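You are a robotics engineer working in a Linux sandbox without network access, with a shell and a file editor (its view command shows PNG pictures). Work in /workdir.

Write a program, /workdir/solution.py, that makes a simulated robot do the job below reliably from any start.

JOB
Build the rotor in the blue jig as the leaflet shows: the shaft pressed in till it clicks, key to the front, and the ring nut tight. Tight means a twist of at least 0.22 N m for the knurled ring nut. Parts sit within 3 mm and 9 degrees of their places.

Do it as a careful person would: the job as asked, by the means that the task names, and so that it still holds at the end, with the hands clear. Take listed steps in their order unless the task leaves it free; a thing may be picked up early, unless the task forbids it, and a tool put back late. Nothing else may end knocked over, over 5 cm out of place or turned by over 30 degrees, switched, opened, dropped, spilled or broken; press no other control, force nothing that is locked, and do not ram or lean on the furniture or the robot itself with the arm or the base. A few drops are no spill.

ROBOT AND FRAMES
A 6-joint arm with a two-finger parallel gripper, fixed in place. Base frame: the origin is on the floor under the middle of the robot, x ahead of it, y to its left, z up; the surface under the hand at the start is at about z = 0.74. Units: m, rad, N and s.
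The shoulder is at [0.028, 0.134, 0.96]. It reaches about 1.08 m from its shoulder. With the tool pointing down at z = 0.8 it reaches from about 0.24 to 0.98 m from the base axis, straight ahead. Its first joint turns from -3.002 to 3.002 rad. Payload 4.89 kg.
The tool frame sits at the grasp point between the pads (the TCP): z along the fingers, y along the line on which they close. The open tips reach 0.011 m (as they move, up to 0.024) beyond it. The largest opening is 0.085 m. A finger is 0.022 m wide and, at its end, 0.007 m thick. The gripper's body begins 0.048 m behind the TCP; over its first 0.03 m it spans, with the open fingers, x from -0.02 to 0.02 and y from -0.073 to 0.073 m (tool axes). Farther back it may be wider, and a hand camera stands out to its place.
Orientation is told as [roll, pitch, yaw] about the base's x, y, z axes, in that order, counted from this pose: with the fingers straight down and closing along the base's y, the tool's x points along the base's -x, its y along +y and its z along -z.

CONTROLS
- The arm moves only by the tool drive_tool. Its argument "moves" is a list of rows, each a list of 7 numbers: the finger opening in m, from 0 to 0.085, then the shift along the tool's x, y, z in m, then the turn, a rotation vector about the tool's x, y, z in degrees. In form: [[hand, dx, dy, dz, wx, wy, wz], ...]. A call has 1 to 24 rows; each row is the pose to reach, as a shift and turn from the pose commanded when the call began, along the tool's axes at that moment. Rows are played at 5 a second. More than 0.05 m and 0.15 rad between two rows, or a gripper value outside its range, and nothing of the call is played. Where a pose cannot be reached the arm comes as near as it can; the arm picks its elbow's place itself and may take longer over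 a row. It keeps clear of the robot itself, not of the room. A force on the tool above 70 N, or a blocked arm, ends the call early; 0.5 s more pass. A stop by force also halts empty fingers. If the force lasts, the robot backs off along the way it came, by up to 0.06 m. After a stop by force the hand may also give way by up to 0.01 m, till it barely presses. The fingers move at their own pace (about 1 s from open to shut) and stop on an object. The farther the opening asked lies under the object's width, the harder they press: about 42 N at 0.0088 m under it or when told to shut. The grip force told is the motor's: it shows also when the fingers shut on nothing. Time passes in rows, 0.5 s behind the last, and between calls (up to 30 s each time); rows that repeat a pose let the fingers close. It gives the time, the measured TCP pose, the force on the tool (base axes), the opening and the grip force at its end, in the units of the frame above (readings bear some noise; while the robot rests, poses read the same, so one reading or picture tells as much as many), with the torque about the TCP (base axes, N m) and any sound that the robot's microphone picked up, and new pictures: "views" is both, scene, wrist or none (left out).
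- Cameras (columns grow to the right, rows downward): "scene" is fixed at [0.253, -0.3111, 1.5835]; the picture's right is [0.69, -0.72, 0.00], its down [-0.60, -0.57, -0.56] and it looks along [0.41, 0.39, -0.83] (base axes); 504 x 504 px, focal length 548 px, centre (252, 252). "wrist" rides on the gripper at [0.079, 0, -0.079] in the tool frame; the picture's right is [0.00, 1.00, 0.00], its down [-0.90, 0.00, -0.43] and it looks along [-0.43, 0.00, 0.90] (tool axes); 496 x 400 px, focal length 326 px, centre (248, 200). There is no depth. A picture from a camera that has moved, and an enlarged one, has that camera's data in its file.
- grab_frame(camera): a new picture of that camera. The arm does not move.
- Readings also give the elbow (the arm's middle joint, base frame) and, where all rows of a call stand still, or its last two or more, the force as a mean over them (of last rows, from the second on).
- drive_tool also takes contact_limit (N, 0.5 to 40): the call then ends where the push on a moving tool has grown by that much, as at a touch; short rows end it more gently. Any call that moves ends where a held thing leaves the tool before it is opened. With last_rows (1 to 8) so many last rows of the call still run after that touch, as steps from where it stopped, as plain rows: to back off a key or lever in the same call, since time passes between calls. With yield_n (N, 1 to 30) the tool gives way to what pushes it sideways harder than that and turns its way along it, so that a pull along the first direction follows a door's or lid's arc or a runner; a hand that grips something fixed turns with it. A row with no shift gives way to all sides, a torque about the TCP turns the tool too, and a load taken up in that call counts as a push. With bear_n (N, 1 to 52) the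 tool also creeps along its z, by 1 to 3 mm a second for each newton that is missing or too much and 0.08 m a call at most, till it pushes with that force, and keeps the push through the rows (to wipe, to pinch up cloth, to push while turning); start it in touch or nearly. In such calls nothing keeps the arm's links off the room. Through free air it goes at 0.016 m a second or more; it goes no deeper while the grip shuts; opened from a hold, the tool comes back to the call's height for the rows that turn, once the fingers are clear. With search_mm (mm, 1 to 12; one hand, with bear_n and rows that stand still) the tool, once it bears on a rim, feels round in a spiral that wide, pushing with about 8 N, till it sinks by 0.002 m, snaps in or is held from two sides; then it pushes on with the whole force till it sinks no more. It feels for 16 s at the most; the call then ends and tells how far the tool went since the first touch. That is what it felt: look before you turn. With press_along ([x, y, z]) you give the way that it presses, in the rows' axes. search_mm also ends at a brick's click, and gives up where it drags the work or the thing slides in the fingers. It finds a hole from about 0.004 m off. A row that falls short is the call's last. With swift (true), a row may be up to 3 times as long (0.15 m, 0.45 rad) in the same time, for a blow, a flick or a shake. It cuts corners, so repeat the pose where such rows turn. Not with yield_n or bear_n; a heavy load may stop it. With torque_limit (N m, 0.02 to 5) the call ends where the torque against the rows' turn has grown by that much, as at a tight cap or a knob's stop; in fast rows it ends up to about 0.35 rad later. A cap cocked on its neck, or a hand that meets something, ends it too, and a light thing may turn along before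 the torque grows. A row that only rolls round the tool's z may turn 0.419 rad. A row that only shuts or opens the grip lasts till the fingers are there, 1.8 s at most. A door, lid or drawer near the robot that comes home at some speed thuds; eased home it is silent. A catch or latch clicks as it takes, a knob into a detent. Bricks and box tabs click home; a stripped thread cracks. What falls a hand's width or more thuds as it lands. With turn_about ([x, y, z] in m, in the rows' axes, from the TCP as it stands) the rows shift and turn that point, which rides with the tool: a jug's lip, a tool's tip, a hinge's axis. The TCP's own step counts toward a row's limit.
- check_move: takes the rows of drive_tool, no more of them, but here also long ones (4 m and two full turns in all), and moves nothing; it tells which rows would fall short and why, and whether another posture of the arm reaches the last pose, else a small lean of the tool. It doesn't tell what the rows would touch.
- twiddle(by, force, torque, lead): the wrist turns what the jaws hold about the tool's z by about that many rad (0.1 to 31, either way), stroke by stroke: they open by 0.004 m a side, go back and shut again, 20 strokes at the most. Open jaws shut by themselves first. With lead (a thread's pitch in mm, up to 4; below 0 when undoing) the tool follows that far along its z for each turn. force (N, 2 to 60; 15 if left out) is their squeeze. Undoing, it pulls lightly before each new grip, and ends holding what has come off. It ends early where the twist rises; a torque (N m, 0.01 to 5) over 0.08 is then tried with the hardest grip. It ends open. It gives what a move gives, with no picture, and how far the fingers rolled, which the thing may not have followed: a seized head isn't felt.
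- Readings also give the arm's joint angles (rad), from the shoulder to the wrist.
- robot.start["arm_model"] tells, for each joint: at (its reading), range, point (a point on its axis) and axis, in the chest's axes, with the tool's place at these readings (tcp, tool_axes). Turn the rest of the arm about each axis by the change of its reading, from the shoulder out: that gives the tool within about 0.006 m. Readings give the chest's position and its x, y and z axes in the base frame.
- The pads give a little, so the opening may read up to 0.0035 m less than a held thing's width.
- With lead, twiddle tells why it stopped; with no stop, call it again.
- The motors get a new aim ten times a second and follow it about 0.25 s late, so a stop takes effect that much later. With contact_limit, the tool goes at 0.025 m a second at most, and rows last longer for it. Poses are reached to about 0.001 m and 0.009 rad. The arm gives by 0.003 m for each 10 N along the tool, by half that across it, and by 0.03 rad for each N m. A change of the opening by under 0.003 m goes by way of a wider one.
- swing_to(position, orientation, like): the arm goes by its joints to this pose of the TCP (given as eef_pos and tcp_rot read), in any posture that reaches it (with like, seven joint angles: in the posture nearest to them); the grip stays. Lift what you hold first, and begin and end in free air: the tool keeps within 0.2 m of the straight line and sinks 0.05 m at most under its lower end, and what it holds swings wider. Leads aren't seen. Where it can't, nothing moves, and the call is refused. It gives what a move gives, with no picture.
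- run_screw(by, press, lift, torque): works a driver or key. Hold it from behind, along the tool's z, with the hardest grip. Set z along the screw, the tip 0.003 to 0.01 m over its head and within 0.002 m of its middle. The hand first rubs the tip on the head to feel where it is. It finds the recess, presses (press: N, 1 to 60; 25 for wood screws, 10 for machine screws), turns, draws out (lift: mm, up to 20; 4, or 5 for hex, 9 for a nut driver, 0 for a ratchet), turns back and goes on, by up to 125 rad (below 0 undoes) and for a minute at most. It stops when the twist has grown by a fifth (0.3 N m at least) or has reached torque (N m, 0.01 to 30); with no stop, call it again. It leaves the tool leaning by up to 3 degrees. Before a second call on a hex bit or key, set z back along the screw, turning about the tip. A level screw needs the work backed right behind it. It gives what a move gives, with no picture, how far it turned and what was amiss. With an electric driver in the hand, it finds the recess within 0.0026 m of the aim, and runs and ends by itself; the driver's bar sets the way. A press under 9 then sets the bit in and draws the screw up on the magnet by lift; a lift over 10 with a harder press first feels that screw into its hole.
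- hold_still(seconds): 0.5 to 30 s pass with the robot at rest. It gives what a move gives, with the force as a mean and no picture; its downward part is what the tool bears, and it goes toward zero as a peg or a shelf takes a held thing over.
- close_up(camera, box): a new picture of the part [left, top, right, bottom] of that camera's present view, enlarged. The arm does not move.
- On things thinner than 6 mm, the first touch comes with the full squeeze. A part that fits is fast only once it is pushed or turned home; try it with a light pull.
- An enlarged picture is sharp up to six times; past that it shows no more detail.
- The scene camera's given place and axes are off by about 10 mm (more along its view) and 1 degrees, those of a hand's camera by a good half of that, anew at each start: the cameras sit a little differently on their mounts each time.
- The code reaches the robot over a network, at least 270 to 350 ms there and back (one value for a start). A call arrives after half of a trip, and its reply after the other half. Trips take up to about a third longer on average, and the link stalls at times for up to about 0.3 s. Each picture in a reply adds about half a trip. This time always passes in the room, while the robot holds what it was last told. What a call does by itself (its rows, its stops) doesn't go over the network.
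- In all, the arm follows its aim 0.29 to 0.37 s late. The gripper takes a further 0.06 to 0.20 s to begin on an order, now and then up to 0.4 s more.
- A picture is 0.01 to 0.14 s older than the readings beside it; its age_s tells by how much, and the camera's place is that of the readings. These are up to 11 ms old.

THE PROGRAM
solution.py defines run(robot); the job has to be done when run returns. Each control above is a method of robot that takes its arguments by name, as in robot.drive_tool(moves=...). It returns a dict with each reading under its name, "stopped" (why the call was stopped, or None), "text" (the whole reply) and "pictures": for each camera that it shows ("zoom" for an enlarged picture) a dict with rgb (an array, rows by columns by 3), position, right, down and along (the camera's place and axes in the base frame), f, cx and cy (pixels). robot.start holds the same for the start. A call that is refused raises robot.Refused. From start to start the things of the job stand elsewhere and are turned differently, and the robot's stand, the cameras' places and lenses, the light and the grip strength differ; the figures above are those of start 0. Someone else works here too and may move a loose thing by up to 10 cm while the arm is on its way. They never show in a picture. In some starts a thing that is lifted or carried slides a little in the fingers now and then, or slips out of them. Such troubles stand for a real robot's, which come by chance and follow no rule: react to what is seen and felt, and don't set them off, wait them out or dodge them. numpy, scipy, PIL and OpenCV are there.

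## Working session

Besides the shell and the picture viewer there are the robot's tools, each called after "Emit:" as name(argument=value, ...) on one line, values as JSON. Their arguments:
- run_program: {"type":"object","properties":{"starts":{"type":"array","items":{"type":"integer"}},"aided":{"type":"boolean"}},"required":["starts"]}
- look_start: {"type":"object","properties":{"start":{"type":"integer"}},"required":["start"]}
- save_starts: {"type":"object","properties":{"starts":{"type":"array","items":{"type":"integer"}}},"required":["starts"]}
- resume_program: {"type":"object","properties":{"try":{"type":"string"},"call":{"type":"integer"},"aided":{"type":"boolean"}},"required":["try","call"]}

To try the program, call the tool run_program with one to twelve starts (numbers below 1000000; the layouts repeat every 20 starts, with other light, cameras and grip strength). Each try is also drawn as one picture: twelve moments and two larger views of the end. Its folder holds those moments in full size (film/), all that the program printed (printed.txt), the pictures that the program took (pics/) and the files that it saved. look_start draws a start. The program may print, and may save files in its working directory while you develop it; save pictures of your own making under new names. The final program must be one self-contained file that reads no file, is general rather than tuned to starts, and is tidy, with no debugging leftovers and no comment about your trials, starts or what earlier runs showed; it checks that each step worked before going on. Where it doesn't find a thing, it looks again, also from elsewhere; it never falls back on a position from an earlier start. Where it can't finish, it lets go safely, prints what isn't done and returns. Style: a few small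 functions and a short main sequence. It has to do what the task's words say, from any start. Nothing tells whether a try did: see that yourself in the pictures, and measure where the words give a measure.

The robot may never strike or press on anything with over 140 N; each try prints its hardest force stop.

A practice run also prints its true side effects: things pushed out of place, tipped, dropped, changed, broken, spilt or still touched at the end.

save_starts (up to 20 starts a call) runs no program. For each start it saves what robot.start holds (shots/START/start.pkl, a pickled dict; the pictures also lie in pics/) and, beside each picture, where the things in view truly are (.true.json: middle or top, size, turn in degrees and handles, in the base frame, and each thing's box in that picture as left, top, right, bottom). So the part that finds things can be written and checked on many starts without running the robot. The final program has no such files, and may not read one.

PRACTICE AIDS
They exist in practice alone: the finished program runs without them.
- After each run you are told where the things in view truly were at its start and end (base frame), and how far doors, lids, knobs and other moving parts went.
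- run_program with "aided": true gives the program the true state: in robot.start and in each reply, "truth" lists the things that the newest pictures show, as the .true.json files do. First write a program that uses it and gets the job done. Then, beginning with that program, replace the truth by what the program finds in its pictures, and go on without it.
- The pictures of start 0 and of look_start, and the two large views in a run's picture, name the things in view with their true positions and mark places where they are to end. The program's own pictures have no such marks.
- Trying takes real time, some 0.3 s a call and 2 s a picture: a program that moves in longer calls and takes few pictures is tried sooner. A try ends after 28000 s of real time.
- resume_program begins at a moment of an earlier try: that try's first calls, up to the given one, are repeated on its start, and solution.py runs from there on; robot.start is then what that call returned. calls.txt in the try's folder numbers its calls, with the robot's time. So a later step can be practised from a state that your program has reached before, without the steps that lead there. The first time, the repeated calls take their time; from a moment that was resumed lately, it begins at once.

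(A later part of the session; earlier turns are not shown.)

```bash
cd /workdir && ls && cat build.sh && wc -l src/*.py && cat src/a_core.py
```

```text
__pycache__
base.py
build.sh
dev.py
harness
log.txt
mont.py
pics
runs
shots
solution.py
src
src_v1
src_v2
src_v3
start0
t1.py
t2.py
t20.py
t21.py
t22.py
t23.py
t24.py
t25.py
t26.py
t27.py
t28.py
t29.py
t3.py
t30.py
t31.py
t32.py
t4.py
t5.py
v
vis.py
#!/bin/bash
cd /workdir
if [ "$1" = final ]; then cat src/[a-y]_*.py | grep -v '# dbg$' > solution.py; else cat src/*.py > solution.py; fi
python3 -m py_compile solution.py
  300 src/a_core.py
   73 src/b_survey.py
  109 src/c_arm.py
  157 src/d_cell.py
  270 src/e_job.py
   39 src/z_dbg.py
  948 total
"""Build the rotor in the blue jig: shaft, end ring, two packs, four magnets, end ring, nut, bearing.

Every part is found with the hand camera by fitting its edges, measured again in the fingers,
lowered under a force limit, and checked in a picture before the next one is fetched.
Poses are 4 x 4 matrices in the base frame. A part's own frame sits in the middle of its top face,
x toward its key; the hand's frame sits at the TCP, z up along the fingers, x away from the camera.
"""
import re
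from collections import namedtuple
from contextlib import suppress
from copy import copy

import cv2
import numpy as np
from numpy.linalg import inv, norm
from scipy.ndimage import gaussian_filter1d, label
from scipy.spatial.transform import Rotation

MM = 0.001
DEG = np.pi / 180
TABLE = 0.74
OPEN = 0.085
TWIST = 0.35
THREAD_PITCH = 1.75
ATTEMPTS = 6
TOOL_AXES = np.diag([-1.0, 1.0, -1.0])


class Unfinished(Exception):
    """A step that could not be done."""


class Slipped(Exception):
    """The held part has left the fingers."""


# ---------------------------------------------------------------- geometry

def at(x=0.0, y=0.0, z=0.0, roll=0.0, pitch=0.0, yaw=0.0):
    pose = np.eye(4)
    pose[:3, :3] = Rotation.from_euler("xyz", [roll, pitch, yaw]).as_matrix()
    pose[:3, 3] = x, y, z
    return pose


def coords(pose):
    return np.r_[pose[:3, 3], Rotation.from_matrix(pose[:3, :3]).as_euler("xyz")]


def wrap(angle, period=2 * np.pi):
    return (angle + period / 2) % period - period / 2


def lean(pose):
    return np.arccos(np.clip(pose[2, 2], -1, 1))


def put(pose, edges):
    """Edges are rows of a point and its tangent; this moves them by a pose."""
    return np.hstack([edges[:, :3] @ pose[:3, :3].T + pose[:3, 3], edges[:, 3:] @ pose[:3, :3].T])


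def line(a, b, n):
    a, b = np.array(a) * MM, np.array(b) * MM
    points = a + (b - a) * np.linspace(0.1, 0.9, n)[:, None]
    return np.hstack([points, np.tile((b - a) / norm(b - a), (n, 1))])


def chain(corners, n):
    return np.vstack([line(a, b, n) for a, b in zip(corners, corners[1:])])


def rectangle(x0, x1, half, z, n):
    return chain([(x0, -half, z), (x1, -half, z), (x1, half, z), (x0, half, z), (x0, -half, z)], n)


def circle(radius, z, n, start=0, end=360):
    t = (start + (np.arange(n) + 0.5) / n * (end - start)) * DEG
    return np.c_[radius * MM * np.cos(t), radius * MM * np.sin(t), z * MM + 0 * t, -np.sin(t), np.cos(t), 0 * t]


# ---------------------------------------------------------------- the parts (edge models in mm)

KEYED_DISC = np.vstack([circle(28.25, 0, 40), circle(7.15, 0, 22, 30, 330),
                        chain([(6.5, -2.95, 0), (9.72, -2.95, 0), (9.72, 2.95, 0), (6.5, 2.95, 0)], 5)])
SLOT_EDGES = rectangle(-2.84, 2.84, 9.32, 0, 4)
SLOTS = [at(yaw=a * DEG) @ at(0.02096) for a in (-135, 135, -45, 45)]
JIG_EDGES = np.vstack(
    [put(at(z=-0.0276), rectangle(26, 42, 30, 0, 10)), circle(22, 0, 36), circle(7.2, 0, 16, 52, 308),
     line((4.7, -5.4, 0), (4.7, 5.4, 0), 6)]
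    + [put(at(x, y), circle(2.2, -25, 8)) for x in (-0.032, 0.032) for y in (-0.052, 0.052)])
JIG_HEIGHT, STAND_HEIGHT, TRAY_FLOOR = 0.038, 0.0265, 0.004
COLLAR, SHAFT_RISE = 0.006, 0.0911


def flat(*edges):
    return lambda eye: np.vstack(edges)


def shaft_edges(eye):
    """The shaft's edges that show from eye, a point in its own frame."""
    side = np.arctan2(eye[1], eye[0])
    flanks = [line((0, s * r, z0), (0, s * r, z1), n)
              for s in (-1, 1) for r, z0, z1, n in ((7, -40, -72, 8), (5, -5, -22, 3))]
    rounds = flanks + [circle(3.6, 0, 16), circle(12, -85.1, 22, -110, 110), circle(12, -91.1, 16, -80, 80)]
    key = [line((9.25, -2.65, -85.1), (9.25, 2.65, -85.1), 5)]
    for s in (-1, 1):
        x = 6.5 if s * side > 17 * DEG else 9.25
        key.append(line((x, s * 2.65, -87), (x, s * 2.65, -40), 16))
    return np.vstack([put(at(yaw=side), np.vstack(rounds))] + key)


def magnet_edges(eye):
    """The outline of a magnet block as seen from eye, a point in its own frame."""
    corners = np.array([(i * (2.5 - inset), j * (9 - inset), z) for i in (-1, 1) for j in (-1, 1)
                        for inset, z in ((1, 0), (0, -2), (0, -33), (1, -35))])
    toward = Rotation.align_vectors([[0, 0, 1]], [eye / MM - (0, 0, -17)])[0].apply(corners - eye / MM)
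    hull = corners[cv2.convexHull((toward[:, :2] / toward[:, 2:]).astype(np.float32), returnPoints=False).ravel()]
    return np.vstack([line(a, b, int(norm(a - b))) for a, b in zip(hull, np.roll(hull, 1, axis=0))])


def nut_edges(eye):
    """The nut's bore, boss and knurled rim as seen from eye, a point in its own frame."""
    rims = [circle(6.6, 0, 24), circle(9.1, 0, 12, -80, 80), circle(16.6, -2, 47), circle(16.6, -13, 17, -60, 60)]
    return put(at(yaw=np.arctan2(eye[1], eye[0])), np.vstack(rims))


def plain(rgb):
    return rgb


def brightened(rgb):
    return 16 * np.sqrt(rgb)


def redness(rgb):
    return np.maximum(rgb[..., [0] * 3] - rgb[..., [1] * 3] + 100, 0)


# grip: how far the finger tips go below its top; period: the turn after which it fits again (0: any);
# frame: depth of the middle and radius of a close picture; slop: how far its real edges stray from the model
Part = namedtuple("Part", "name width height grip period frame edges tone slop", defaults=(plain, 0.2 * MM))
JIG = Part("jig", 0.09, JIG_HEIGHT, 0, 2 * np.pi, (0.015, 0.07), flat(JIG_EDGES), slop=0)
SHAFT = Part("shaft", 0.010, 0.111, 0.022, 2 * np.pi, (0.04, 0.042), shaft_edges)
RING = Part("end ring", 0.058, 0.008, 0.0068, 2 * np.pi, (0, 0.034), flat(KEYED_DISC))
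PACK = Part("lamination pack", 0.058, 0.018, 0.013, 2 * np.pi, (0, 0.034),
            flat(KEYED_DISC, *[put(slot, SLOT_EDGES) for slot in SLOTS]))
MAGNET = Part("magnet", 0.018, 0.035, 0.014, np.pi, (0.015, 0.021), magnet_edges, brightened, 0.25 * MM)
NUT = Part("ring nut", 0.034, 0.013, 0.0115, 0, (0.005, 0.023), nut_edges, brightened, 0.4 * MM)
BEARING = Part("ball bearing", 0.026, 0.008, 0.0068, 0, (0, 0.018),
               flat(circle(11.1, 0, 40), circle(7.2, 0, 30)), redness)


def only(part, shows):
    """The part with just the edges for which shows(points, eye) holds."""
    return part._replace(edges=lambda eye: (edges := part.edges(eye))[shows(edges[:, :3], eye)])


def beside_shaft(points, eye):
    toward = eye[:2] / norm(eye[:2])
    return (points[:, :2] @ toward > 0) | (abs(points[:, :2] @ (toward[::-1] * (1, -1))) > 0.007)


MAGNET_IN_TRAY = only(MAGNET, lambda points, eye: points[:, 2] > -0.013)
MAGNET_IN_HAND = only(MAGNET, lambda points, eye: (points[:, 2] > -MM) | (points[:, 2] < -0.023))
SLOT_RIM = MAGNET._replace(edges=flat(rectangle(-2.84, 2.84, 9.32, 0, 8)), tone=plain, frame=(0, 0.015))
MAGNET_END = SLOT_RIM._replace(edges=flat(rectangle(-1.5, 1.5, 8, -1, 8)), tone=brightened)


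# ---------------------------------------------------------------- pictures and edge fitting

class View:
    """A picture with its camera; mount corrects the camera's given place and axes."""

    def __init__(self, picture, mount=np.zeros(6)):
        self.rgb = np.asarray(picture["rgb"], np.float32)
        self.f = picture["f"]
        self.centre = np.array([picture["cx"], picture["cy"]]) - 0.5
        u, _, vt = np.linalg.svd(np.array([picture["right"], picture["down"], picture["along"]]).T)
        self.given = at(*picture["position"])
        self.given[:3, :3] = u @ vt
        self.mounted(mount)

    def mounted(self, mount):
        pose = self.given @ at(*mount)
        self.eye, self.axes = pose[:3, 3], pose[:3, :3]
        return self

    def toned(self, tone):
        view = copy(self)
        view.rgb = tone(self.rgb)
        return view

    def eye_in(self, pose):
        return (self.eye - pose[:3, 3]) @ pose[:3, :3]

    def project(self, points):
        q = (np.asarray(points) - self.eye) @ self.axes
        return q[..., :2] / np.maximum(q[..., 2:], 1e-3) * self.f + self.centre

    def on_level(self, points, z):
        """Where the rays through these points meet the height z."""
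        ray = points - self.eye
        return (self.eye + ray * (z - self.eye[2]) / ray[..., 2:])[..., :2]

    def sample(self, pixels, border=cv2.BORDER_REPLICATE):
        pixels = pixels.astype(np.float32)
        return cv2.remap(self.rgb, pixels[..., 0], pixels[..., 1], cv2.INTER_LINEAR, borderMode=border)

    def plan(self, middle, cells, cell, border=cv2.BORDER_REPLICATE):
        """The picture as seen from straight above: columns along x, rows along y."""
        x, y = np.meshgrid(*[np.arange(-cells, cells + 1) * cell] * 2)
        return self.sample(self.project(np.dstack([x, y, 0 * x]) + middle), border)


def match(view, model, guesses, span, cell=0.4 * MM):
    """The guess, shifted level by up to span, whose edges lie best on the picture's; and its score."""
    middle = guesses[0][:3, 3]
    outlines = []
    for guess in guesses:
        edges = put(guess, model(view.eye_in(guess)))
        points = view.on_level(edges[:, :3], middle[2])
        along = view.on_level(edges[:, :3] + 1e-4 * edges[:, 3:], middle[2]) - points
        bins = np.round(np.arctan2(along[:, 1], along[:, 0]) / (np.pi / 8)).astype(int) % 8
        outlines.append((np.round((points - middle[:2]) / cell).astype(int), bins))
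    n = int(span / cell)
    cells = n + max(abs(points).max() for points, _ in outlines) + 1
    plan = cv2.GaussianBlur(np.log(view.plan(middle, cells, cell) + 20), (0, 0), 1.0)
    gx, gy = cv2.Sobel(plan, -1, 1, 0) / 8, cv2.Sobel(plan, -1, 0, 1) / 8
    across = np.array([norm(np.cos(a) * gy - np.sin(a) * gx, axis=2) for a in np.arange(8) * np.pi / 8])
    strength = across ** 3 / (across.max(0) ** 2 + 1e-9) / (across.max(0) + 0.04)
    best = -1, None
    for guess, (points, bins) in zip(guesses, outlines):
        score = sum(strength[k, j - n:j + n + 1, i - n:i + n + 1] for (i, j), k in zip(points + cells, bins))
        j, i = np.unravel_index(score.argmax(), score.shape)
        if score[j, i] / len(bins) > best[0]:
            best = score[j, i] / len(bins), at((i - n) * cell, (j - n) * cell) @ guess
    return best[1], best[0]


def trace(view, edges, reach):
    """For each model point, the strongest picture edge within reach pixels: place, normal, found."""
    pixels = view.project(edges[:, :3])
    along = view.project(edges[:, :3] + 1e-4 * edges[:, 3:]) - pixels
    along /= norm(along, axis=1)[:, None] + 1e-12
    normal = along[:, ::-1] * [1, -1]
    steps = np.arange(-reach - 2, reach + 2.1, 0.5)
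    ray = pixels[:, None] + steps[:, None] * normal[:, None]
    profile = np.mean([view.sample(ray + k * along[:, None]) for k in (-1.5, 0, 1.5)], axis=0)
    slope = 2 * norm(gaussian_filter1d(profile, 1.5, axis=1, order=1), axis=2)
    peak = slope[:, 4:-4].argmax(1) + 4
    a, b, c = (slope[np.arange(len(edges)), peak + k] for k in (-1, 0, 1))
    inside = ((ray > 0) & (ray < np.array(view.rgb.shape[1::-1]) - 1)).all((1, 2))
    offset = steps[peak] + 0.25 * (a - c) / np.minimum(a - 2 * b + c, -1e-6)
    return pixels + normal * offset[:, None], normal, inside & (b >= a) & (b >= c) & (b > 2.5)


def misfit(scene, x, traces):
    return np.concatenate([((view.project(edges[:, :3]) - place) * normal).sum(1)[found]
                           for (view, edges), (place, normal, found) in zip(scene(x), traces)])


def solve(scene, x, spread, traces, tolerance):
    """One robust Gauss-Newton step for the parameters x of scene(x), a list of (view, edges)."""
    r = misfit(scene, x, traces)
    jacobian = np.array([(misfit(scene, x + 1e-3 * d, traces) - r) * 1e3 for d in np.diag(spread)]).T
    step = np.zeros(len(x))
    for k in range(8):
        weight = 1 / (1 + ((r + jacobian @ step) / (tolerance / (1.5 + k) + 0.2)) ** 2)
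        step = -np.linalg.solve(jacobian.T * weight @ jacobian + np.eye(len(x)),
                                jacobian.T @ (weight * r) + x / spread)
    return x + step * spread


FIXED = 1e-6
LYING = np.array([5 * MM, 5 * MM, FIXED, FIXED, FIXED, 5 * DEG])
LEVEL = np.array([5 * MM, 5 * MM, 5 * MM, FIXED, FIXED, 5 * DEG])
FREE = np.array([5 * MM, 5 * MM, 5 * MM, 5 * DEG, 5 * DEG, 5 * DEG])
SAGGING = np.array([FIXED, 5 * MM, 5 * MM, FIXED, 5 * DEG, FIXED])


def locate(view, part, guesses, span, spread):
    """The pose of a part in a picture, and the share of its edges that the picture bears out.

    spread says how far it may shift and turn from the best guess, in level axes with y to the picture's right.
    """
    view = view.toned(part.tone)
    rough, _ = match(view, part.edges, guesses, span)
    edges = part.edges(view.eye_in(rough))
    axes = at(*rough[:3, 3], yaw=np.arctan2(-view.axes[0, 0], view.axes[1, 0]))
    slop = max(1, part.slop * view.f / norm(view.eye - rough[:3, 3]))

    def scene(x):
        return [(view, put(axes @ at(*x) @ inv(axes) @ rough, edges))]

    x = np.zeros(6)
    for reach in np.round(np.array([6, 4, 3, 2]) * slop):
        traces = [trace(*scene(x)[0], reach)]
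        x = solve(scene, x, spread, traces, reach)
    return axes @ at(*x) @ inv(axes) @ rough, np.sum(abs(misfit(scene, x, traces)) < slop) / len(edges)
```

```bash
cd /workdir && cat src/b_survey.py src/c_arm.py
```

```text
# ---------------------------------------------------------------- what lies on the table

Thing = namedtuple("Thing", "kind place points")
HEIGHTS = {"jig": 0.012, "tray": 0.04, "stand": 0.026, RING.name: 0.008, PACK.name: 0.018,
           NUT.name: 0.013, BEARING.name: 0.008, "other": 0.025}


def classify(short, long, fill, tint, light):
    """A blob's kind from its size, and its pixels' tint and brightness against the table's."""
    warm, blue = tint.T
    if np.mean((blue > 0.35) & (warm < 0.25)) > 0.3 and 0.06 < short < 0.13 and 0.1 < long < 0.18:
        return "jig"
    if 0.14 < long < 0.26 and short < 0.08:
        return "tray"
    if np.mean(blue < -0.08) > 0.4 and 0.045 < short and long < 0.085:
        return RING.name
    if np.mean(warm > 0.8) > 0.12 and 0.016 < short and long < 0.045:
        return BEARING.name
    if 0.025 < short and long < 0.05:
        return NUT.name
    if 0.05 < short and long < 0.08 and fill < 0.84 and long < 1.3 * short:
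        return PACK.name
    if 0.035 < short < 0.09 and long < 0.13:
        return "stand"
    return "other"


def things_in(view, cell=1.5 * MM):
    """The blobs that stand out from the green table, each with points (x, y, top) to keep clear of."""
    middle = np.r_[view.on_level(view.eye + view.axes[:, 2], TABLE + 0.008), TABLE + 0.008]
    cells = int(0.55 / cell)
    plan = view.plan(middle, cells, cell, cv2.BORDER_CONSTANT)
    seen = cv2.erode(np.uint8(plan.sum(2) > 0), np.ones((5, 5))) > 0
    red, green, blue = np.log(plan + 8).transpose(2, 0, 1)
    tint = np.dstack([red - green, blue - green])
    table = seen & (tint[..., 0] < -0.12) & (tint[..., 1] < 0.08)
    if table.sum() < 1000:
        return []
    tint -= np.median(tint[table], axis=0)
    light = green - np.median(green[table])
    solid = np.uint8(~seen | (tint[..., 0] > 0.2) | (tint[..., 1] > 0.3) | (light < -1.1))
    solid = cv2.morphologyEx(solid, cv2.MORPH_OPEN, np.ones((2, 2)))
    count, labels, boxes, _ = cv2.connectedComponentsWithStats(solid)
    things = []
    for k in np.flatnonzero(boxes[1:, 4] * cell ** 2 > 50e-6) + 1:
        blob = labels == k
        outline = max(cv2.findContours(np.uint8(blob), cv2.RETR_EXTERNAL, cv2.CHAIN_APPROX_NONE)[0], key=len)
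        place, size, _ = cv2.minAreaRect(outline)
        if (blob & ~seen).any():
            kind, bright = "wall", np.uint8(blob & seen & (light > 0.1))
            blob = cv2.morphologyEx(bright, cv2.MORPH_OPEN, np.ones((5, 5))) > 0
            heights = 0.02 + 3 * cell * cv2.distanceTransform(np.uint8(labels == k), cv2.DIST_L2, 3)
        else:
            fill = cv2.contourArea(outline) / max(size[0] * size[1], 1)
            kind = classify(*np.sort(size) * cell + cell, fill, tint[blob], light[blob])
            heights = np.full(blob.shape, HEIGHTS[kind])
            log_blob(kind, (np.array(place) - cells) * cell + middle[:2], np.sort(size) * cell + cell, fill, tint[blob], light[blob])  # dbg
        j, i = np.nonzero(blob[::3, ::3])
        points = np.c_[(np.c_[i, j] * 3 - cells) * cell + middle[:2], TABLE + heights[3 * j, 3 * i]]
        things.append(Thing(kind, (np.array(place) - cells) * cell + middle[:2], points))
    return things


def merge(views):
    """The things of several views; of each, the sighting from most nearly above."""
    sightings = [(norm(thing.place - view.eye[:2]), thing) for view in views for thing in things_in(view)]
    things = []
    for _, thing in sorted(sightings, key=lambda s: s[0]):
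        if thing.kind == "wall" or all(t.kind == "wall" or norm(t.place - thing.place) > 0.025 for t in things):
            things.append(thing)
    return things


# ---------------------------------------------------------------- the arm

def tip_depth(opening):
    """How far the finger tips reach beyond the TCP at an opening."""
    return 0.057 * np.sqrt(1 - (opening / 0.114 - 0.103) ** 2) - 0.0328


def raised(pose, height):
    return at(z=max(height - pose[2, 3], 0)) @ pose


class Arm:
    """Drives the hand to absolute poses and takes pictures with the calibrated hand camera."""

    def __init__(self, robot):
        self.robot = robot
        self.opening = OPEN
        self.mount = np.zeros(6)
        self.bias = np.zeros(3)
        self.heard = ""
        self.taken_at = None
        self.read(robot.start)
        self.camera = inv(self.pose) @ View(robot.start["pictures"]["wrist"]).given

    def read(self, reply):
        self.reply = reply
        self.pose = at(*(reply["eef_pos"] + self.bias), *reply["tcp_rot"])
        self.width = reply["grip_width"]
        self.stopped = reply["stopped"] or ""
        self.heard += str(reply.get("heard", ""))
        log_reply(self)  # dbg

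    def path(self, goals, step):
        """Poses in small steps through the goals; the yaw goes the way that unwinds the wrist."""
        joints, start, poses = self.reply["joint angles"], coords(self.pose), []
        start[5] = joints[0] - joints[-1] + wrap(start[5] - joints[0] + joints[-1])
        for goal in map(coords, goals):
            n = int(max(norm((goal - start)[:3]), norm((goal - start)[3:]) / 3) / step) + 1
            poses += [at(*c) for c in np.linspace(start, goal, n + 1)[not poses:]]
            start = goal
        return poses

    def move(self, *goals, opening=None, step=0.045, rest=0, **guard):
        """Go straight from goal to goal; False if the move was stopped or fell short."""
        self.opening = self.opening if opening is None else float(np.clip(opening, 0, OPEN))
        start, poses = self.pose, self.path(goals, step) + [goals[-1]] * rest
        for leg in np.array_split(poses, (len(poses) + 23) // 24):
            rows = [TOOL_AXES @ np.c_[m[:3, 3], Rotation.from_matrix(m[:3, :3]).as_rotvec(degrees=True)]
                    for m in inv(start) @ leg]
            self.read(self.robot.drive_tool(moves=[[self.opening, *row.T.ravel().tolist()] for row in rows], **guard))
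            start = leg[-1]
            if "left the tool" in self.stopped:
                raise Slipped
            if self.stopped or norm((self.pose - start)[:3, 3]) > 0.02:
                return False
        return True

    def shift(self, x=0.0, y=0.0, z=0.0, yaw=0.0, **options):
        return self.move(at(x, y, z) @ self.pose @ at(yaw=yaw), **options)

    def grip(self, opening):
        self.shift(opening=opening, rest=1)

    def miss(self, goal, point=(0, 0, 0)):
        """The shift and turn that bring a point of the hand's frame to where goal has it."""
        return np.r_[((goal - self.pose) @ np.r_[point, 1])[:3], wrap(coords(goal)[5] - coords(self.pose)[5])]

    def trim(self, goal, point):
        """Make up for the arm's small errors at that point."""
        for _ in range(4):
            x, y, _, yaw = self.miss(goal, point)
            if np.hypot(x, y) < 0.45 * MM and abs(yaw) < 0.7 * DEG:
                return
            self.shift(0.7 * x, 0.7 * y, yaw=yaw * (abs(yaw) > 0.5 * DEG))

    def travel(self, goal, height, opening=None):
        """Go to goal by way of a level at least at that height."""
        if self.pose[2, 3] < height - 0.02 and opening not in (None, self.opening):
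            self.move(raised(self.pose, height))
        return self.move(raised(self.pose, height), raised(goal, height), goal, opening=opening)

    def look(self, point=None, radius=None):
        """A picture from the hand camera, enlarged to that radius round point if one is given."""
        if point is None:
            reply = self.robot.grab_frame(camera="wrist")
        else:
            whole = self.robot.start["pictures"]["wrist"]
            size = np.array(whole["rgb"].shape[1::-1])
            q = inv(self.pose @ self.camera @ at(*self.mount)) @ np.r_[point, 1]
            half = size / 2 * np.clip(whole["f"] * radius / q[2] / (size[1] / 2), 1 / 6, 0.95)
            middle = np.clip(q[:2] / q[2] * whole["f"] + (whole["cx"], whole["cy"]), half, size - half)
            box = np.r_[middle - half, middle + half].round().astype(int).tolist()
            reply = self.robot.close_up(camera="wrist", box=box)
        view = View(reply["pictures"]["wrist" if point is None else "zoom"], self.mount)
        view.hand = view.given @ inv(self.camera)
        log_view(self, view, reply)  # dbg
        return view

    def look_at(self, part, pose, margin=0.003):
        depth, radius = part.frame
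        return self.look((pose @ (0, 0, -depth, 1))[:3], radius + margin)

    def facing(self, point, distance, yaw=0.0, pitch=0.0, aside=(0, 0)):
        """The hand's pose from which the camera sees point at that distance, aside of the picture's middle."""
        turn = at(pitch=pitch, yaw=yaw)
        seen = turn @ self.camera @ np.r_[distance * np.r_[aside, 1], 1]
        return at(*(point - seen[:3])) @ turn
```

```bash
cd /workdir && cat src/d_cell.py src/e_job.py src/z_dbg.py
```

```text
# ---------------------------------------------------------------- finding the jig and the parts

TRAVEL = TABLE + 0.175
SURVEY = TABLE + 0.44
PALM = 0.048
# distance, yaw and pitch of the hand camera, and the jig's place in its picture
CALIBRATION_VIEWS = [(0.25, 0, 0, 0, 0), (0.25, 0, 22, 0.3, -0.25), (0.25, 0, -14, -0.3, -0.15),
                     (0.25, 80, 0, -0.3, -0.2), (0.14, 80, 0, 0, -0.05), (0.14, 0, 0, 0, -0.05),
                     (0.14, -80, 0, 0, -0.05), (0.25, -80, 0, 0.3, -0.2)]


class Cell:
    """The robot with what it knows of the table: the things on it, the jig and the stack's height."""

    def __init__(self, robot):
        self.arm = Arm(robot)
        self.things = things_in(View(robot.start["pictures"]["scene"]))
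        jigs = self.places("jig")
        self.middle = jigs[0] if jigs else self.arm.pose[:2, 3] * (1.4, 0)
        self.jig = self.top = None
        self.stack = 0.0

    def places(self, kind):
        return [thing.place for thing in self.things if thing.kind == kind]

    def forget(self, place):
        self.things = [t for t in self.things if t.kind == "wall" or norm(t.place - place) > 0.02]

    def survey(self, shift=0.0):
        """Look straight down on the table from three places."""
        arm, views = self.arm, []
        for side in np.array([1, 0, -1]) * (1 if arm.pose[1, 3] > self.middle[1] else -1):
            point = np.r_[self.middle + (0.02 + shift, 0.28 * side - 0.03), TABLE]
            goal = arm.facing(point, SURVEY - TABLE, pitch=25 * DEG)
            arm.travel(goal, goal[2, 3], OPEN)
            views.append(arm.look())
        self.things = merge(views)
        log_things(self, views)  # dbg
        return views


def calibrate(cell):
    """Find the jig, and from several views of it the true mounting of the hand camera."""
    arm = cell.arm
    for shift in 0, -0.1, 0.1:
        overview = cell.survey(shift)
        if cell.places("jig"):
            break
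    else:
        raise Unfinished("the blue jig was not found")
    jig = at(*cell.places("jig")[0], TABLE + JIG_HEIGHT)
    turns = np.arange(0, 360, 3) * DEG
    views, traces, hands = [], [], []
    for distance, yaw, pitch, *aside in CALIBRATION_VIEWS:
        arm.move(arm.facing(jig[:3, 3] - (0, 0, 0.015), distance, yaw * DEG, pitch * DEG, aside), rest=3)
        view = arm.look_at(JIG, jig)
        guesses = [jig @ at(z=z * MM, yaw=a) for a in turns for z in (0, -5, 5, -10, 10)]
        pose, share = locate(view, JIG, guesses, 0.028, FREE)
        log_fit(view, JIG, pose, share, "jig view")  # dbg
        if share > 0.6:
            views.append(view)
            traces.append(trace(view, put(pose, JIG_EDGES), 2))
            hands.append(arm.pose)
            jig, turns = at(*pose[:2, 3], jig[2, 3], yaw=coords(pose)[5]), [0]
    if len(views) < len(CALIBRATION_VIEWS) - 2:
        raise Unfinished("the jig could not be measured")

    def scene(x):
        return [(view.mounted(x[:6]), put(jig @ at(*x[6:]), JIG_EDGES)) for view in views]

    spread = np.array([10 * MM] * 3 + [DEG] * 3 + [20 * MM, 20 * MM, 0.1 * MM, FIXED, FIXED, 5 * DEG])
    x = np.zeros(12)
    for tolerance in 200, 20, 4, 3:
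        x = solve(scene, x, spread, traces, tolerance)
    arm.mount, cell.jig = x[:6], jig @ at(*x[6:])
    log(f"mount {x[:6]*1000} jig {fmt(cell.jig)} rms {misfit(scene, x, traces).std():.2f}")  # dbg
    align_readings(arm, views, hands)
    cell.middle = cell.jig[:2, 3]
    cell.things = merge([view.mounted(arm.mount) for view in overview])
    log_things(cell, overview)  # dbg


def align_readings(arm, views, hands):
    """Fix the camera's given place on the hand, and the offset between its frame and the TCP readings."""
    lhs = np.vstack([np.c_[hand[:3, :3], np.eye(3)] for hand in hands] + [np.diag([0, 0, 0, 0.3, 0.3, 100])[3:]])
    rhs = np.concatenate([view.given[:3, 3] - hand[:3, 3] for view, hand in zip(views, hands)] + [np.zeros(3)])
    arm.camera[:3, 3], arm.bias = np.linalg.lstsq(lhs, rhs, rcond=None)[0].reshape(2, 3)
    turns = [hand[:3, :3].T @ view.given[:3, :3] for view, hand in zip(views, hands)]
    arm.camera[:3, :3] = Rotation.from_matrix(turns).mean().as_matrix()
    log(f"camera {fmt(arm.camera)} bias {arm.bias*1000} res {1000*(lhs@np.r_[arm.camera[:3,3],arm.bias]-rhs).std():.2f}")  # dbg
    arm.read(arm.reply)


def turned(part, pose):
    """The pose at every turn that makes a difference to the part."""
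    return [pose @ at(yaw=a) for a in np.arange(0, part.period + DEG, 4 * DEG)]


def find_disc(cell, part, place):
    guess = at(*place, TABLE + part.height)
    cell.arm.travel(at(*place, TRAVEL), TRAVEL, OPEN)
    view = cell.arm.look_at(part, guess, 0.016)
    pose, share = locate(view, part, turned(part, guess), 0.016, LYING)
    log_fit(view, part, pose, share, "find " + part.name)  # dbg
    return pose if share > 0.6 else None


def find_shaft(cell, part, place):
    guess = at(*place, TABLE + STAND_HEIGHT + SHAFT_RISE)
    for yaw in 0, 100 * DEG, -100 * DEG:
        cell.arm.travel(at(*place, TRAVEL, yaw=yaw), TRAVEL, OPEN)
        view = cell.arm.look_at(part, guess, 0.012)
        for span in 0.016, 0.003:
            guesses = [at(*guess[:3, 3], yaw=yaw + np.pi + a) for a in np.arange(-64, 65, 4) * DEG]
            guess, share = locate(view, part, guesses, span, LYING)
        log_fit(view, part, guess, share, "find " + part.name)  # dbg
        if share > 0.6:
            return guess
        guess[:2, 3] = place
    return None


def find_magnet(cell, part, place):
    """The first magnet that stands in the tray: a dark stripe across its middle line."""
    arm, top = cell.arm, TABLE + TRAY_FLOOR + part.height
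    points = next(t for t in cell.things if t.place is place).points[:, :2]
    along = np.linalg.svd(points - points.mean(0), full_matrices=False)[2][0]
    tray = at(*place, top, yaw=np.arctan2(along[1], along[0]) % np.pi)
    arm.travel(raised(tray @ at(yaw=-np.pi / 2), TRAVEL), TRAVEL, OPEN)
    view = arm.look(tray[:3, 3], 0.085)
    offsets = np.arange(-85, 85) * MM
    strip = np.array([[tray @ (x, y * MM, -0.002, 1) for x in offsets] for y in range(-5, 6)])[..., :3]
    level = gaussian_filter1d(view.sample(view.project(strip)).mean((0, 2)), 1.5)
    stripes, count = label(level < 0.5 * np.median(level))
    log(f"tray stripes {count} min {level.min():.0f} med {np.median(level):.0f}")  # dbg
    for k in range(1, count + 1):
        pose, share = locate(view, MAGNET_IN_TRAY, [tray @ at(offsets[stripes == k].mean())], 0.002, LYING)
        log_fit(view, MAGNET_IN_TRAY, pose, share, "find " + part.name)  # dbg
        if share > 0.5:
            return at(*pose[:3, 3], yaw=coords(tray)[5])
    return None


def find(cell, part):
    """The pose of such a part, seen from close by; the table is searched anew if none is where it was."""
    kind, finder = {SHAFT.name: ("stand", find_shaft), MAGNET.name: ("tray", find_magnet)}.get(
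        part.name, (part.name, find_disc))
    for shift in None, 0, -0.08, 0.08:
        if shift is not None:
            cell.survey(shift)
        for place in sorted(cell.places(kind), key=lambda p: norm(p - cell.middle)):
            pose = finder(cell, part, place)
            if pose is not None:
                return pose
    raise Unfinished(f"no {part.name} was found")


# ---------------------------------------------------------------- picking and carrying

def clearance(cell, hand, opening):
    """The level gap between the hand at this pose and whatever stands as high round it."""
    tip, half = -tip_depth(opening), opening / 2
    outline = [(x, s * y, z) for s in (-1, 1) for x in (-0.011, 0, 0.011) for y, z in (
        (half, tip), (half + 0.008, tip), (half + 0.015, tip + 0.02), (half + 0.03, tip + 0.04), (0.075, PALM))]
    outline += [(x, y, 0.055) for x in (-0.06, -0.11) for y in (-0.03, 0, 0.03)]
    outline = np.array(outline) @ hand[:3, :3].T + hand[:3, 3]
    rotor = put(cell.jig, np.vstack([circle(29, cell.stack / MM, 24), circle(5, SHAFT_RISE / MM, 6)]))[:, :3]
    points = np.vstack([t.points for t in cell.things if t.kind == "wall" or norm(t.place - hand[:2, 3]) > 0.02]
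                       + [rotor])
    points = points[norm(points[:, :2] - hand[:2, 3], axis=1) < 0.15]
    gaps = norm(outline[:, None, :2] - points[:, :2], axis=2)
    return gaps[outline[:, 2:] < points[:, 2] + 0.004].min(initial=1)


def grip_pose(cell, part, pose, seat):
    """How to take the part so that the hand has room and the wrist can turn it onto its seat."""
    yaw = coords(pose)[5]
    base = at(*pose[:2, 3], pose[2, 3] - part.grip + tip_depth(part.width - 0.002))
    if part is SHAFT:
        return base @ at(yaw=np.clip(wrap(yaw + np.pi), -120 * DEG, 120 * DEG))
    if part is MAGNET:
        at_seat = wrap(coords(seat)[5], np.pi)
        return base @ at(yaw=at_seat + wrap(yaw - at_seat, np.pi))
    turn = wrap(coords(seat)[5] - yaw) if part.period else 0
    choices = [a for a in np.arange(-115, 116, 5) * DEG if abs(wrap(a + turn)) < 116 * DEG]
    return base @ at(yaw=max(choices, key=lambda a: min(clearance(cell, base @ at(yaw=a), part.width + 0.012), 0.015)
                             - 0.001 * (a ** 2 + wrap(a + turn) ** 2)))


def pick(cell, part, pose, seat):
    """Take the part; its pose in the hand, or None if it was not there to be taken."""
    arm, model = cell.arm, MAGNET_IN_TRAY if part is MAGNET else part
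    hand = grip_pose(cell, part, pose, seat)
    log(f"grip {fmt(hand)} clearance {clearance(cell, hand, part.width + 0.012):.3f}")  # dbg
    arm.travel(at(z=part.grip + 0.012) @ hand, TRAVEL, part.width + 0.012)
    view = arm.look_at(part, pose)
    now, share = locate(view, model, [pose], 0.0015, LYING)
    log_fit(view, model, now, share, "near " + part.name)  # dbg
    if share < 0.5 or not arm.shift(*arm.miss(now @ inv(pose) @ hand), step=0.005, contact_limit=8):
        return None
    arm.grip(0)
    if abs(arm.width - part.width) > 0.005:
        arm.grip(part.width + 0.012)
        return None
    arm.taken_at = arm.pose
    held = inv(arm.pose) @ now
    held[1, 3] = 0
    if part not in (SHAFT, MAGNET):
        cell.forget(now[:2, 3])
    return held


def let_go(arm):
    arm.grip(arm.width + 0.012)
    arm.taken_at = None


def put_back(arm):
    """Set the held part down where it was taken."""
    arm.travel(at(z=0.04) @ arm.taken_at, TRAVEL + 0.015)
    arm.move(at(z=MM) @ arm.taken_at, step=0.003, contact_limit=6)
    let_go(arm)


def in_hand(arm, part, held):
    """The part's present pose in the hand, or None if it has shifted too far to be fitted."""
    if abs(arm.width - part.width) > 0.005:
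        raise Slipped
    view = arm.look_at(part, arm.pose @ held)
    model, span, spread = (MAGNET_IN_HAND, 0, SAGGING) if part is MAGNET else (part, 0.004, FREE)
    pad = at(z=part.grip / 2 - tip_depth(part.width))
    slides = [at(z=-drop * MM) @ pad @ at(pitch=tilt * DEG) @ inv(pad)
              for drop in range(-2, 13, 2) for tilt in range(-16, 17, 2)]
    for guesses in [view.hand @ held], [view.hand @ slide @ held for slide in slides]:
        pose, share = locate(view, model, guesses, span, spread)
        log_fit(view, model, pose, share, f"held {part.name} {fmt(inv(view.hand) @ pose)} was {fmt(held)}")  # dbg
        if share > 0.75:
            break
    return inv(view.hand) @ pose if share > 0.6 else None


# ---------------------------------------------------------------- feeding a part onto its seat

def over(cell, part, seat):
    """The part's pose over its seat, clear of the shaft."""
    return raised(seat, cell.jig[2, 3] + (0 if part is SHAFT else SHAFT_RISE) + part.height + 0.006)


def feed(cell, part, seat, held, search):
    """Lower the held part as far toward its seat as the hand can go; False if it is caught on the way."""
    arm, mouth = cell.arm, over(cell, part, seat)
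    if part is MAGNET:
        mouth, seat = at(z=MAGNET.height + 0.005) @ seat, at(z=MAGNET.grip + 0.006) @ seat
    arm.move(over(cell, part, seat) @ inv(held), mouth @ inv(held))
    arm.trim(mouth @ inv(held), (held @ (0, 0, -part.height, 1))[:3])
    log("at mouth", arm.miss(mouth @ inv(held), (held @ (0, 0, -part.height, 1))[:3]) * 1000)  # dbg
    floor = max((seat @ inv(held))[2, 3], cell.jig[2, 3] + SHAFT_RISE - PALM + 0.005)
    slack = {SHAFT.name: 0.008, NUT.name: 0.016}.get(part.name, 0.003)
    arm.shift(z=floor - 0.002 - arm.pose[2, 3], step=0.003, contact_limit=10)
    log(f"short by {1000*(arm.pose[2,3]-floor):.1f}", arm.miss(mouth @ inv(held), (held @ (0, 0, -part.height, 1))[:3]) * 1000)  # dbg
    if search and arm.pose[2, 3] - floor > slack:
        arm.shift(rest=2, bear_n=12, search_mm=4)
        log(f"searched, short by {1000*(arm.pose[2,3]-floor):.1f}", arm.reply["text"])  # dbg
    return arm.pose[2, 3] - floor < slack


def press_home(arm):
    """Push the shaft harder by steps; True once its click was heard."""
    for _ in range(3):
        if not re.search("snap|click", arm.heard):
            arm.shift(z=-0.008, step=0.002, contact_limit=14)
    return bool(re.search("snap|click", arm.heard))


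def tighten(arm):
    """Run the nut down its thread, then prove with a slow turn that it holds the twist."""
    for _ in range(6):
        arm.taken_at, arm.opening = None, NUT.width + 0.016
        arm.read(arm.robot.twiddle(by=31, force=15, torque=TWIST, lead=THREAD_PITCH))
        if arm.stopped:
            arm.move(at(*arm.pose[:3, 3]))
            arm.grip(0)
            arm.shift(yaw=-12 * DEG, step=0.003, torque_limit=TWIST)
            log("proof", arm.reply["text"].replace("\n", " | "))  # dbg
            if arm.stopped:
                return True
    raise Unfinished("the ring nut did not come tight")


def bring(cell, part, pose, seat):
    """Pick the part up, feed it onto its seat, make it fast and let go; False if that did not come about."""
    arm = cell.arm
    held = pick(cell, part, pose, seat)
    if held is None:
        return False
    if part.period < 2 * np.pi:
        surplus = coords(seat @ inv(held))[5]
        seat = seat @ at(yaw=(wrap(surplus, part.period) if part.period else 0) - surplus)
    height = (over(cell, part, seat) @ inv(held))[2, 3]
    arm.travel(over(cell, part, seat) @ inv(held), height + 0.01)
    arm.heard = ""
    for attempt in range(3):
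        held = in_hand(arm, part, held)
        if held is None:
            break
        make_fast = {SHAFT.name: press_home, NUT.name: tighten}.get(part.name, lambda arm: True)
        if feed(cell, part, seat, held, search=attempt > 0) and make_fast(arm):
            let_go(arm)
            return True
        arm.move(raised(arm.pose, height), step=0.005, contact_limit=20)
    put_back(arm)
    return False


# ---------------------------------------------------------------- the steps and their checks

def attempt(cell, part, pose, seat):
    """One go at fitting a part; it ends with the open hand over the jig."""
    try:
        done = bring(cell, part, find(cell, part) if pose is None else pose, seat)
    except Slipped:
        log("SLIPPED", part.name)  # dbg
        done, cell.arm.taken_at = False, None
    cell.arm.travel(at(*cell.middle, TRAVEL), TRAVEL)
    return done


def on_jig(cell, part, seat):
    """The part's pose on its seat or caught above it, or None if it is not on the jig."""
    model = part if part is SHAFT else only(part, beside_shaft)
    view = cell.arm.look_at(part, at(z=0.01) @ seat, 0.012)
    room = 0.02 if part is SHAFT else over(cell, part, seat)[2, 3] - seat[2, 3] - 0.02
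    caught = [guess for z in np.arange(0, room, 0.003) for guess in turned(part, at(z=z) @ seat)]
    for guesses in [seat], caught or [seat]:
        pose, share = locate(view, model, guesses, MM, LEVEL)
        log_fit(view, model, pose, share, f"seated {part.name} " + fmt(inv(seat) @ pose))  # dbg
        if share > 0.6 and pose[2, 3] > seat[2, 3] - 0.003:
            return pose
    return None


def fit(cell, part, height):
    """Fit a part with its top at that height over the jig; its pose there."""
    seat, pose = cell.jig @ at(z=height), None
    for _ in range(ATTEMPTS):
        done = attempt(cell, part, pose, seat)
        pose = on_jig(cell, part, seat)
        if pose is None:
            cell.survey()
        elif pose[2, 3] - seat[2, 3] < 0.003 and (done or part is not SHAFT):
            return pose
        elif done and part in (SHAFT, NUT):
            break
    raise Unfinished(f"the {part.name} does not sit in its place")


def fit_shaft(cell):
    fit(cell, SHAFT, SHAFT_RISE)
    cell.stack = COLLAR


def stack(cell, part):
    cell.top = fit(cell, part, cell.stack + part.height)
    cell.stack += part.height


def in_slot(cell, slot):
    """Whether the slot's rim lies open to view, and whether a magnet's end shows just under it."""
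    view = cell.arm.look_at(SLOT_RIM, slot)
    rim, open_share = locate(view, SLOT_RIM, [slot], MM, LYING)
    end, end_share = locate(view, MAGNET_END, [rim], 0, LYING)
    log_fit(view, SLOT_RIM, rim, open_share, "slot rim " + fmt(inv(slot) @ rim))  # dbg
    log_fit(view, MAGNET_END, end, end_share, "slot magnet " + fmt(inv(slot) @ end), save=False)  # dbg
    return open_share > 0.8, end_share > 0.7


def push_flush(cell, slot):
    """Push a magnet that stands proud down into its slot with the shut finger tips."""
    arm = cell.arm
    hand = at(*slot[:2, 3], slot[2, 3] + tip_depth(0), yaw=wrap(coords(slot)[5], np.pi))
    arm.travel(at(z=MAGNET.height) @ hand, TRAVEL, 0)
    arm.move(hand, step=0.003, contact_limit=10)
    arm.travel(at(*cell.middle, TRAVEL), TRAVEL, MAGNET.width + 0.012)


def fit_magnet(cell, slot):
    slot = at(*cell.middle, cell.jig[2, 3] + cell.stack, yaw=coords(cell.top)[5]) @ slot
    for _ in range(ATTEMPTS):
        in_slot(cell, slot) if DBG.get("empty") else None  # dbg
        done = attempt(cell, MAGNET, None, at(z=-MM) @ slot)
        flush, filled = in_slot(cell, slot)
        if not flush:
            push_flush(cell, slot)
            flush, filled = in_slot(cell, slot)
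        if flush and (done or filled):
            return
        if done:
            break
        cell.survey()
    raise Unfinished("a magnet does not sit in its slot")


def withdraw(arm):
    """Set down whatever is still held and take the open hand well clear."""
    with suppress(Slipped, arm.robot.Refused):
        if arm.taken_at is not None:
            put_back(arm)
    arm.travel(raised(arm.pose, TRAVEL + 0.1), TRAVEL + 0.1, OPEN)


def run(robot):
    cell = Cell(robot)
    steps = [("find the jig", calibrate), ("shaft", fit_shaft), ("lower end ring", stack, RING),
             ("lower pack", stack, PACK), ("upper pack", stack, PACK),
             *[(f"magnet {k + 1}", fit_magnet, slot) for k, slot in enumerate(SLOTS)],
             ("upper end ring", stack, RING), ("ring nut", stack, NUT), ("ball bearing", stack, BEARING)]
    try:
        while steps:
            _, step, *arguments = steps[0]
            step(cell, *arguments)
            steps.pop(0)
        print("The rotor is built.")
    except (Unfinished, Slipped, robot.Refused) as problem:
        print(f"Stopped: {problem}. Not done: {', '.join(step[0] for step in steps)}.")
    withdraw(cell.arm)


np.set_printoptions(precision=2, suppress=True, linewidth=200)
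DBG = {"n": 0, "blobs": True, "truth": [], "file": open("log.txt", "w")}
def log(*text): print(*text, file=DBG["file"], flush=True)
def fmt(p): return str(np.round(coords(p) / np.r_[[MM] * 3, [DEG] * 3], 1).tolist())
def log_reply(arm):
    r = arm.reply
    known = ("t", "eef_pos", "tcp_rot", "force", "moment", "grip_width", "grasp_force", "joint angles", "elbow", "chest position", "chest axes", "text", "pictures", "truth", "arm_model", "stopped", "joints allow a turn about the tool's z of", "mean force")
    extra = {k: v for k, v in r.items() if k not in known and not k.startswith("stopped")}
    log(f"   t={r['t']} {fmt(arm.pose)} F{r['force']} M{r['moment']} w={1000*r['grip_width']:.1f} g={r['grasp_force']}", (r["stopped"] or "")[:90], extra or "")
def log_view(arm, view, reply):
    DBG["truth"] = reply.get("truth") or []
    if isinstance(DBG["truth"], dict): DBG["truth"] = DBG["truth"].get("things", [])
    view.truth = DBG["truth"]
def log_blob(kind, place, size, fill, tint, light):
    if DBG["blobs"]: log("blob", kind, (place * 1000).round(), (size * 1000).round(), round(fill, 2), np.median(tint, axis=0), np.percentile(light, [10, 50, 90]))
import pickle
DBG["empty"] = True
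def keep(path, view, **more):
    v = copy(view); v.rgb = cv2.imencode(".png", view.rgb.clip(0, 255).astype(np.uint8))[1]
    pickle.dump(dict(view=vars(v), **more), open(path + ".pkl", "wb"))
def log_things(cell, views):
    DBG["s"] = DBG.get("s", 0) + 1
    for k, v in enumerate(views): keep(f"survey{DBG['s']:02d}_{k}", v, truth=getattr(v, "truth", None))
    log("things", DBG["s"], [(t.kind, (t.place * 1000).round().astype(int).tolist()) for t in cell.things if t.kind != "wall"])
def log_fit(view, part, pose, share, name, save=True):
    DBG["n"] += save
    true = ""
    try:
        near = [t for t in DBG["truth"] if "centre" in t and any(w in name and w in t["name"] for w in ("shaft", "end ring", "pack", "magnet", "nut", "bearing"))]
        if near:
            t = min(near, key=lambda t: norm(np.array(t["centre"]) - pose[:3, 3]))
            true = f" TRUE {(np.array(t['centre']) * 1000).round(1).tolist()} top {t['foot_top_z'][1] * 1000:.0f} yaw {t['yaw']} tilt {t['tilt']}"
    except Exception as e:
        true = repr(e)
    text = f"fit{DBG['n']:03d} {name}: {fmt(pose)} share {share:.2f}{true}"
    log(text)
    if save: keep(f"fit{DBG['n']:03d}", view, pose=pose, share=share, name=name, line=text, edges=put(pose, part.edges(view.eye_in(pose))))
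```

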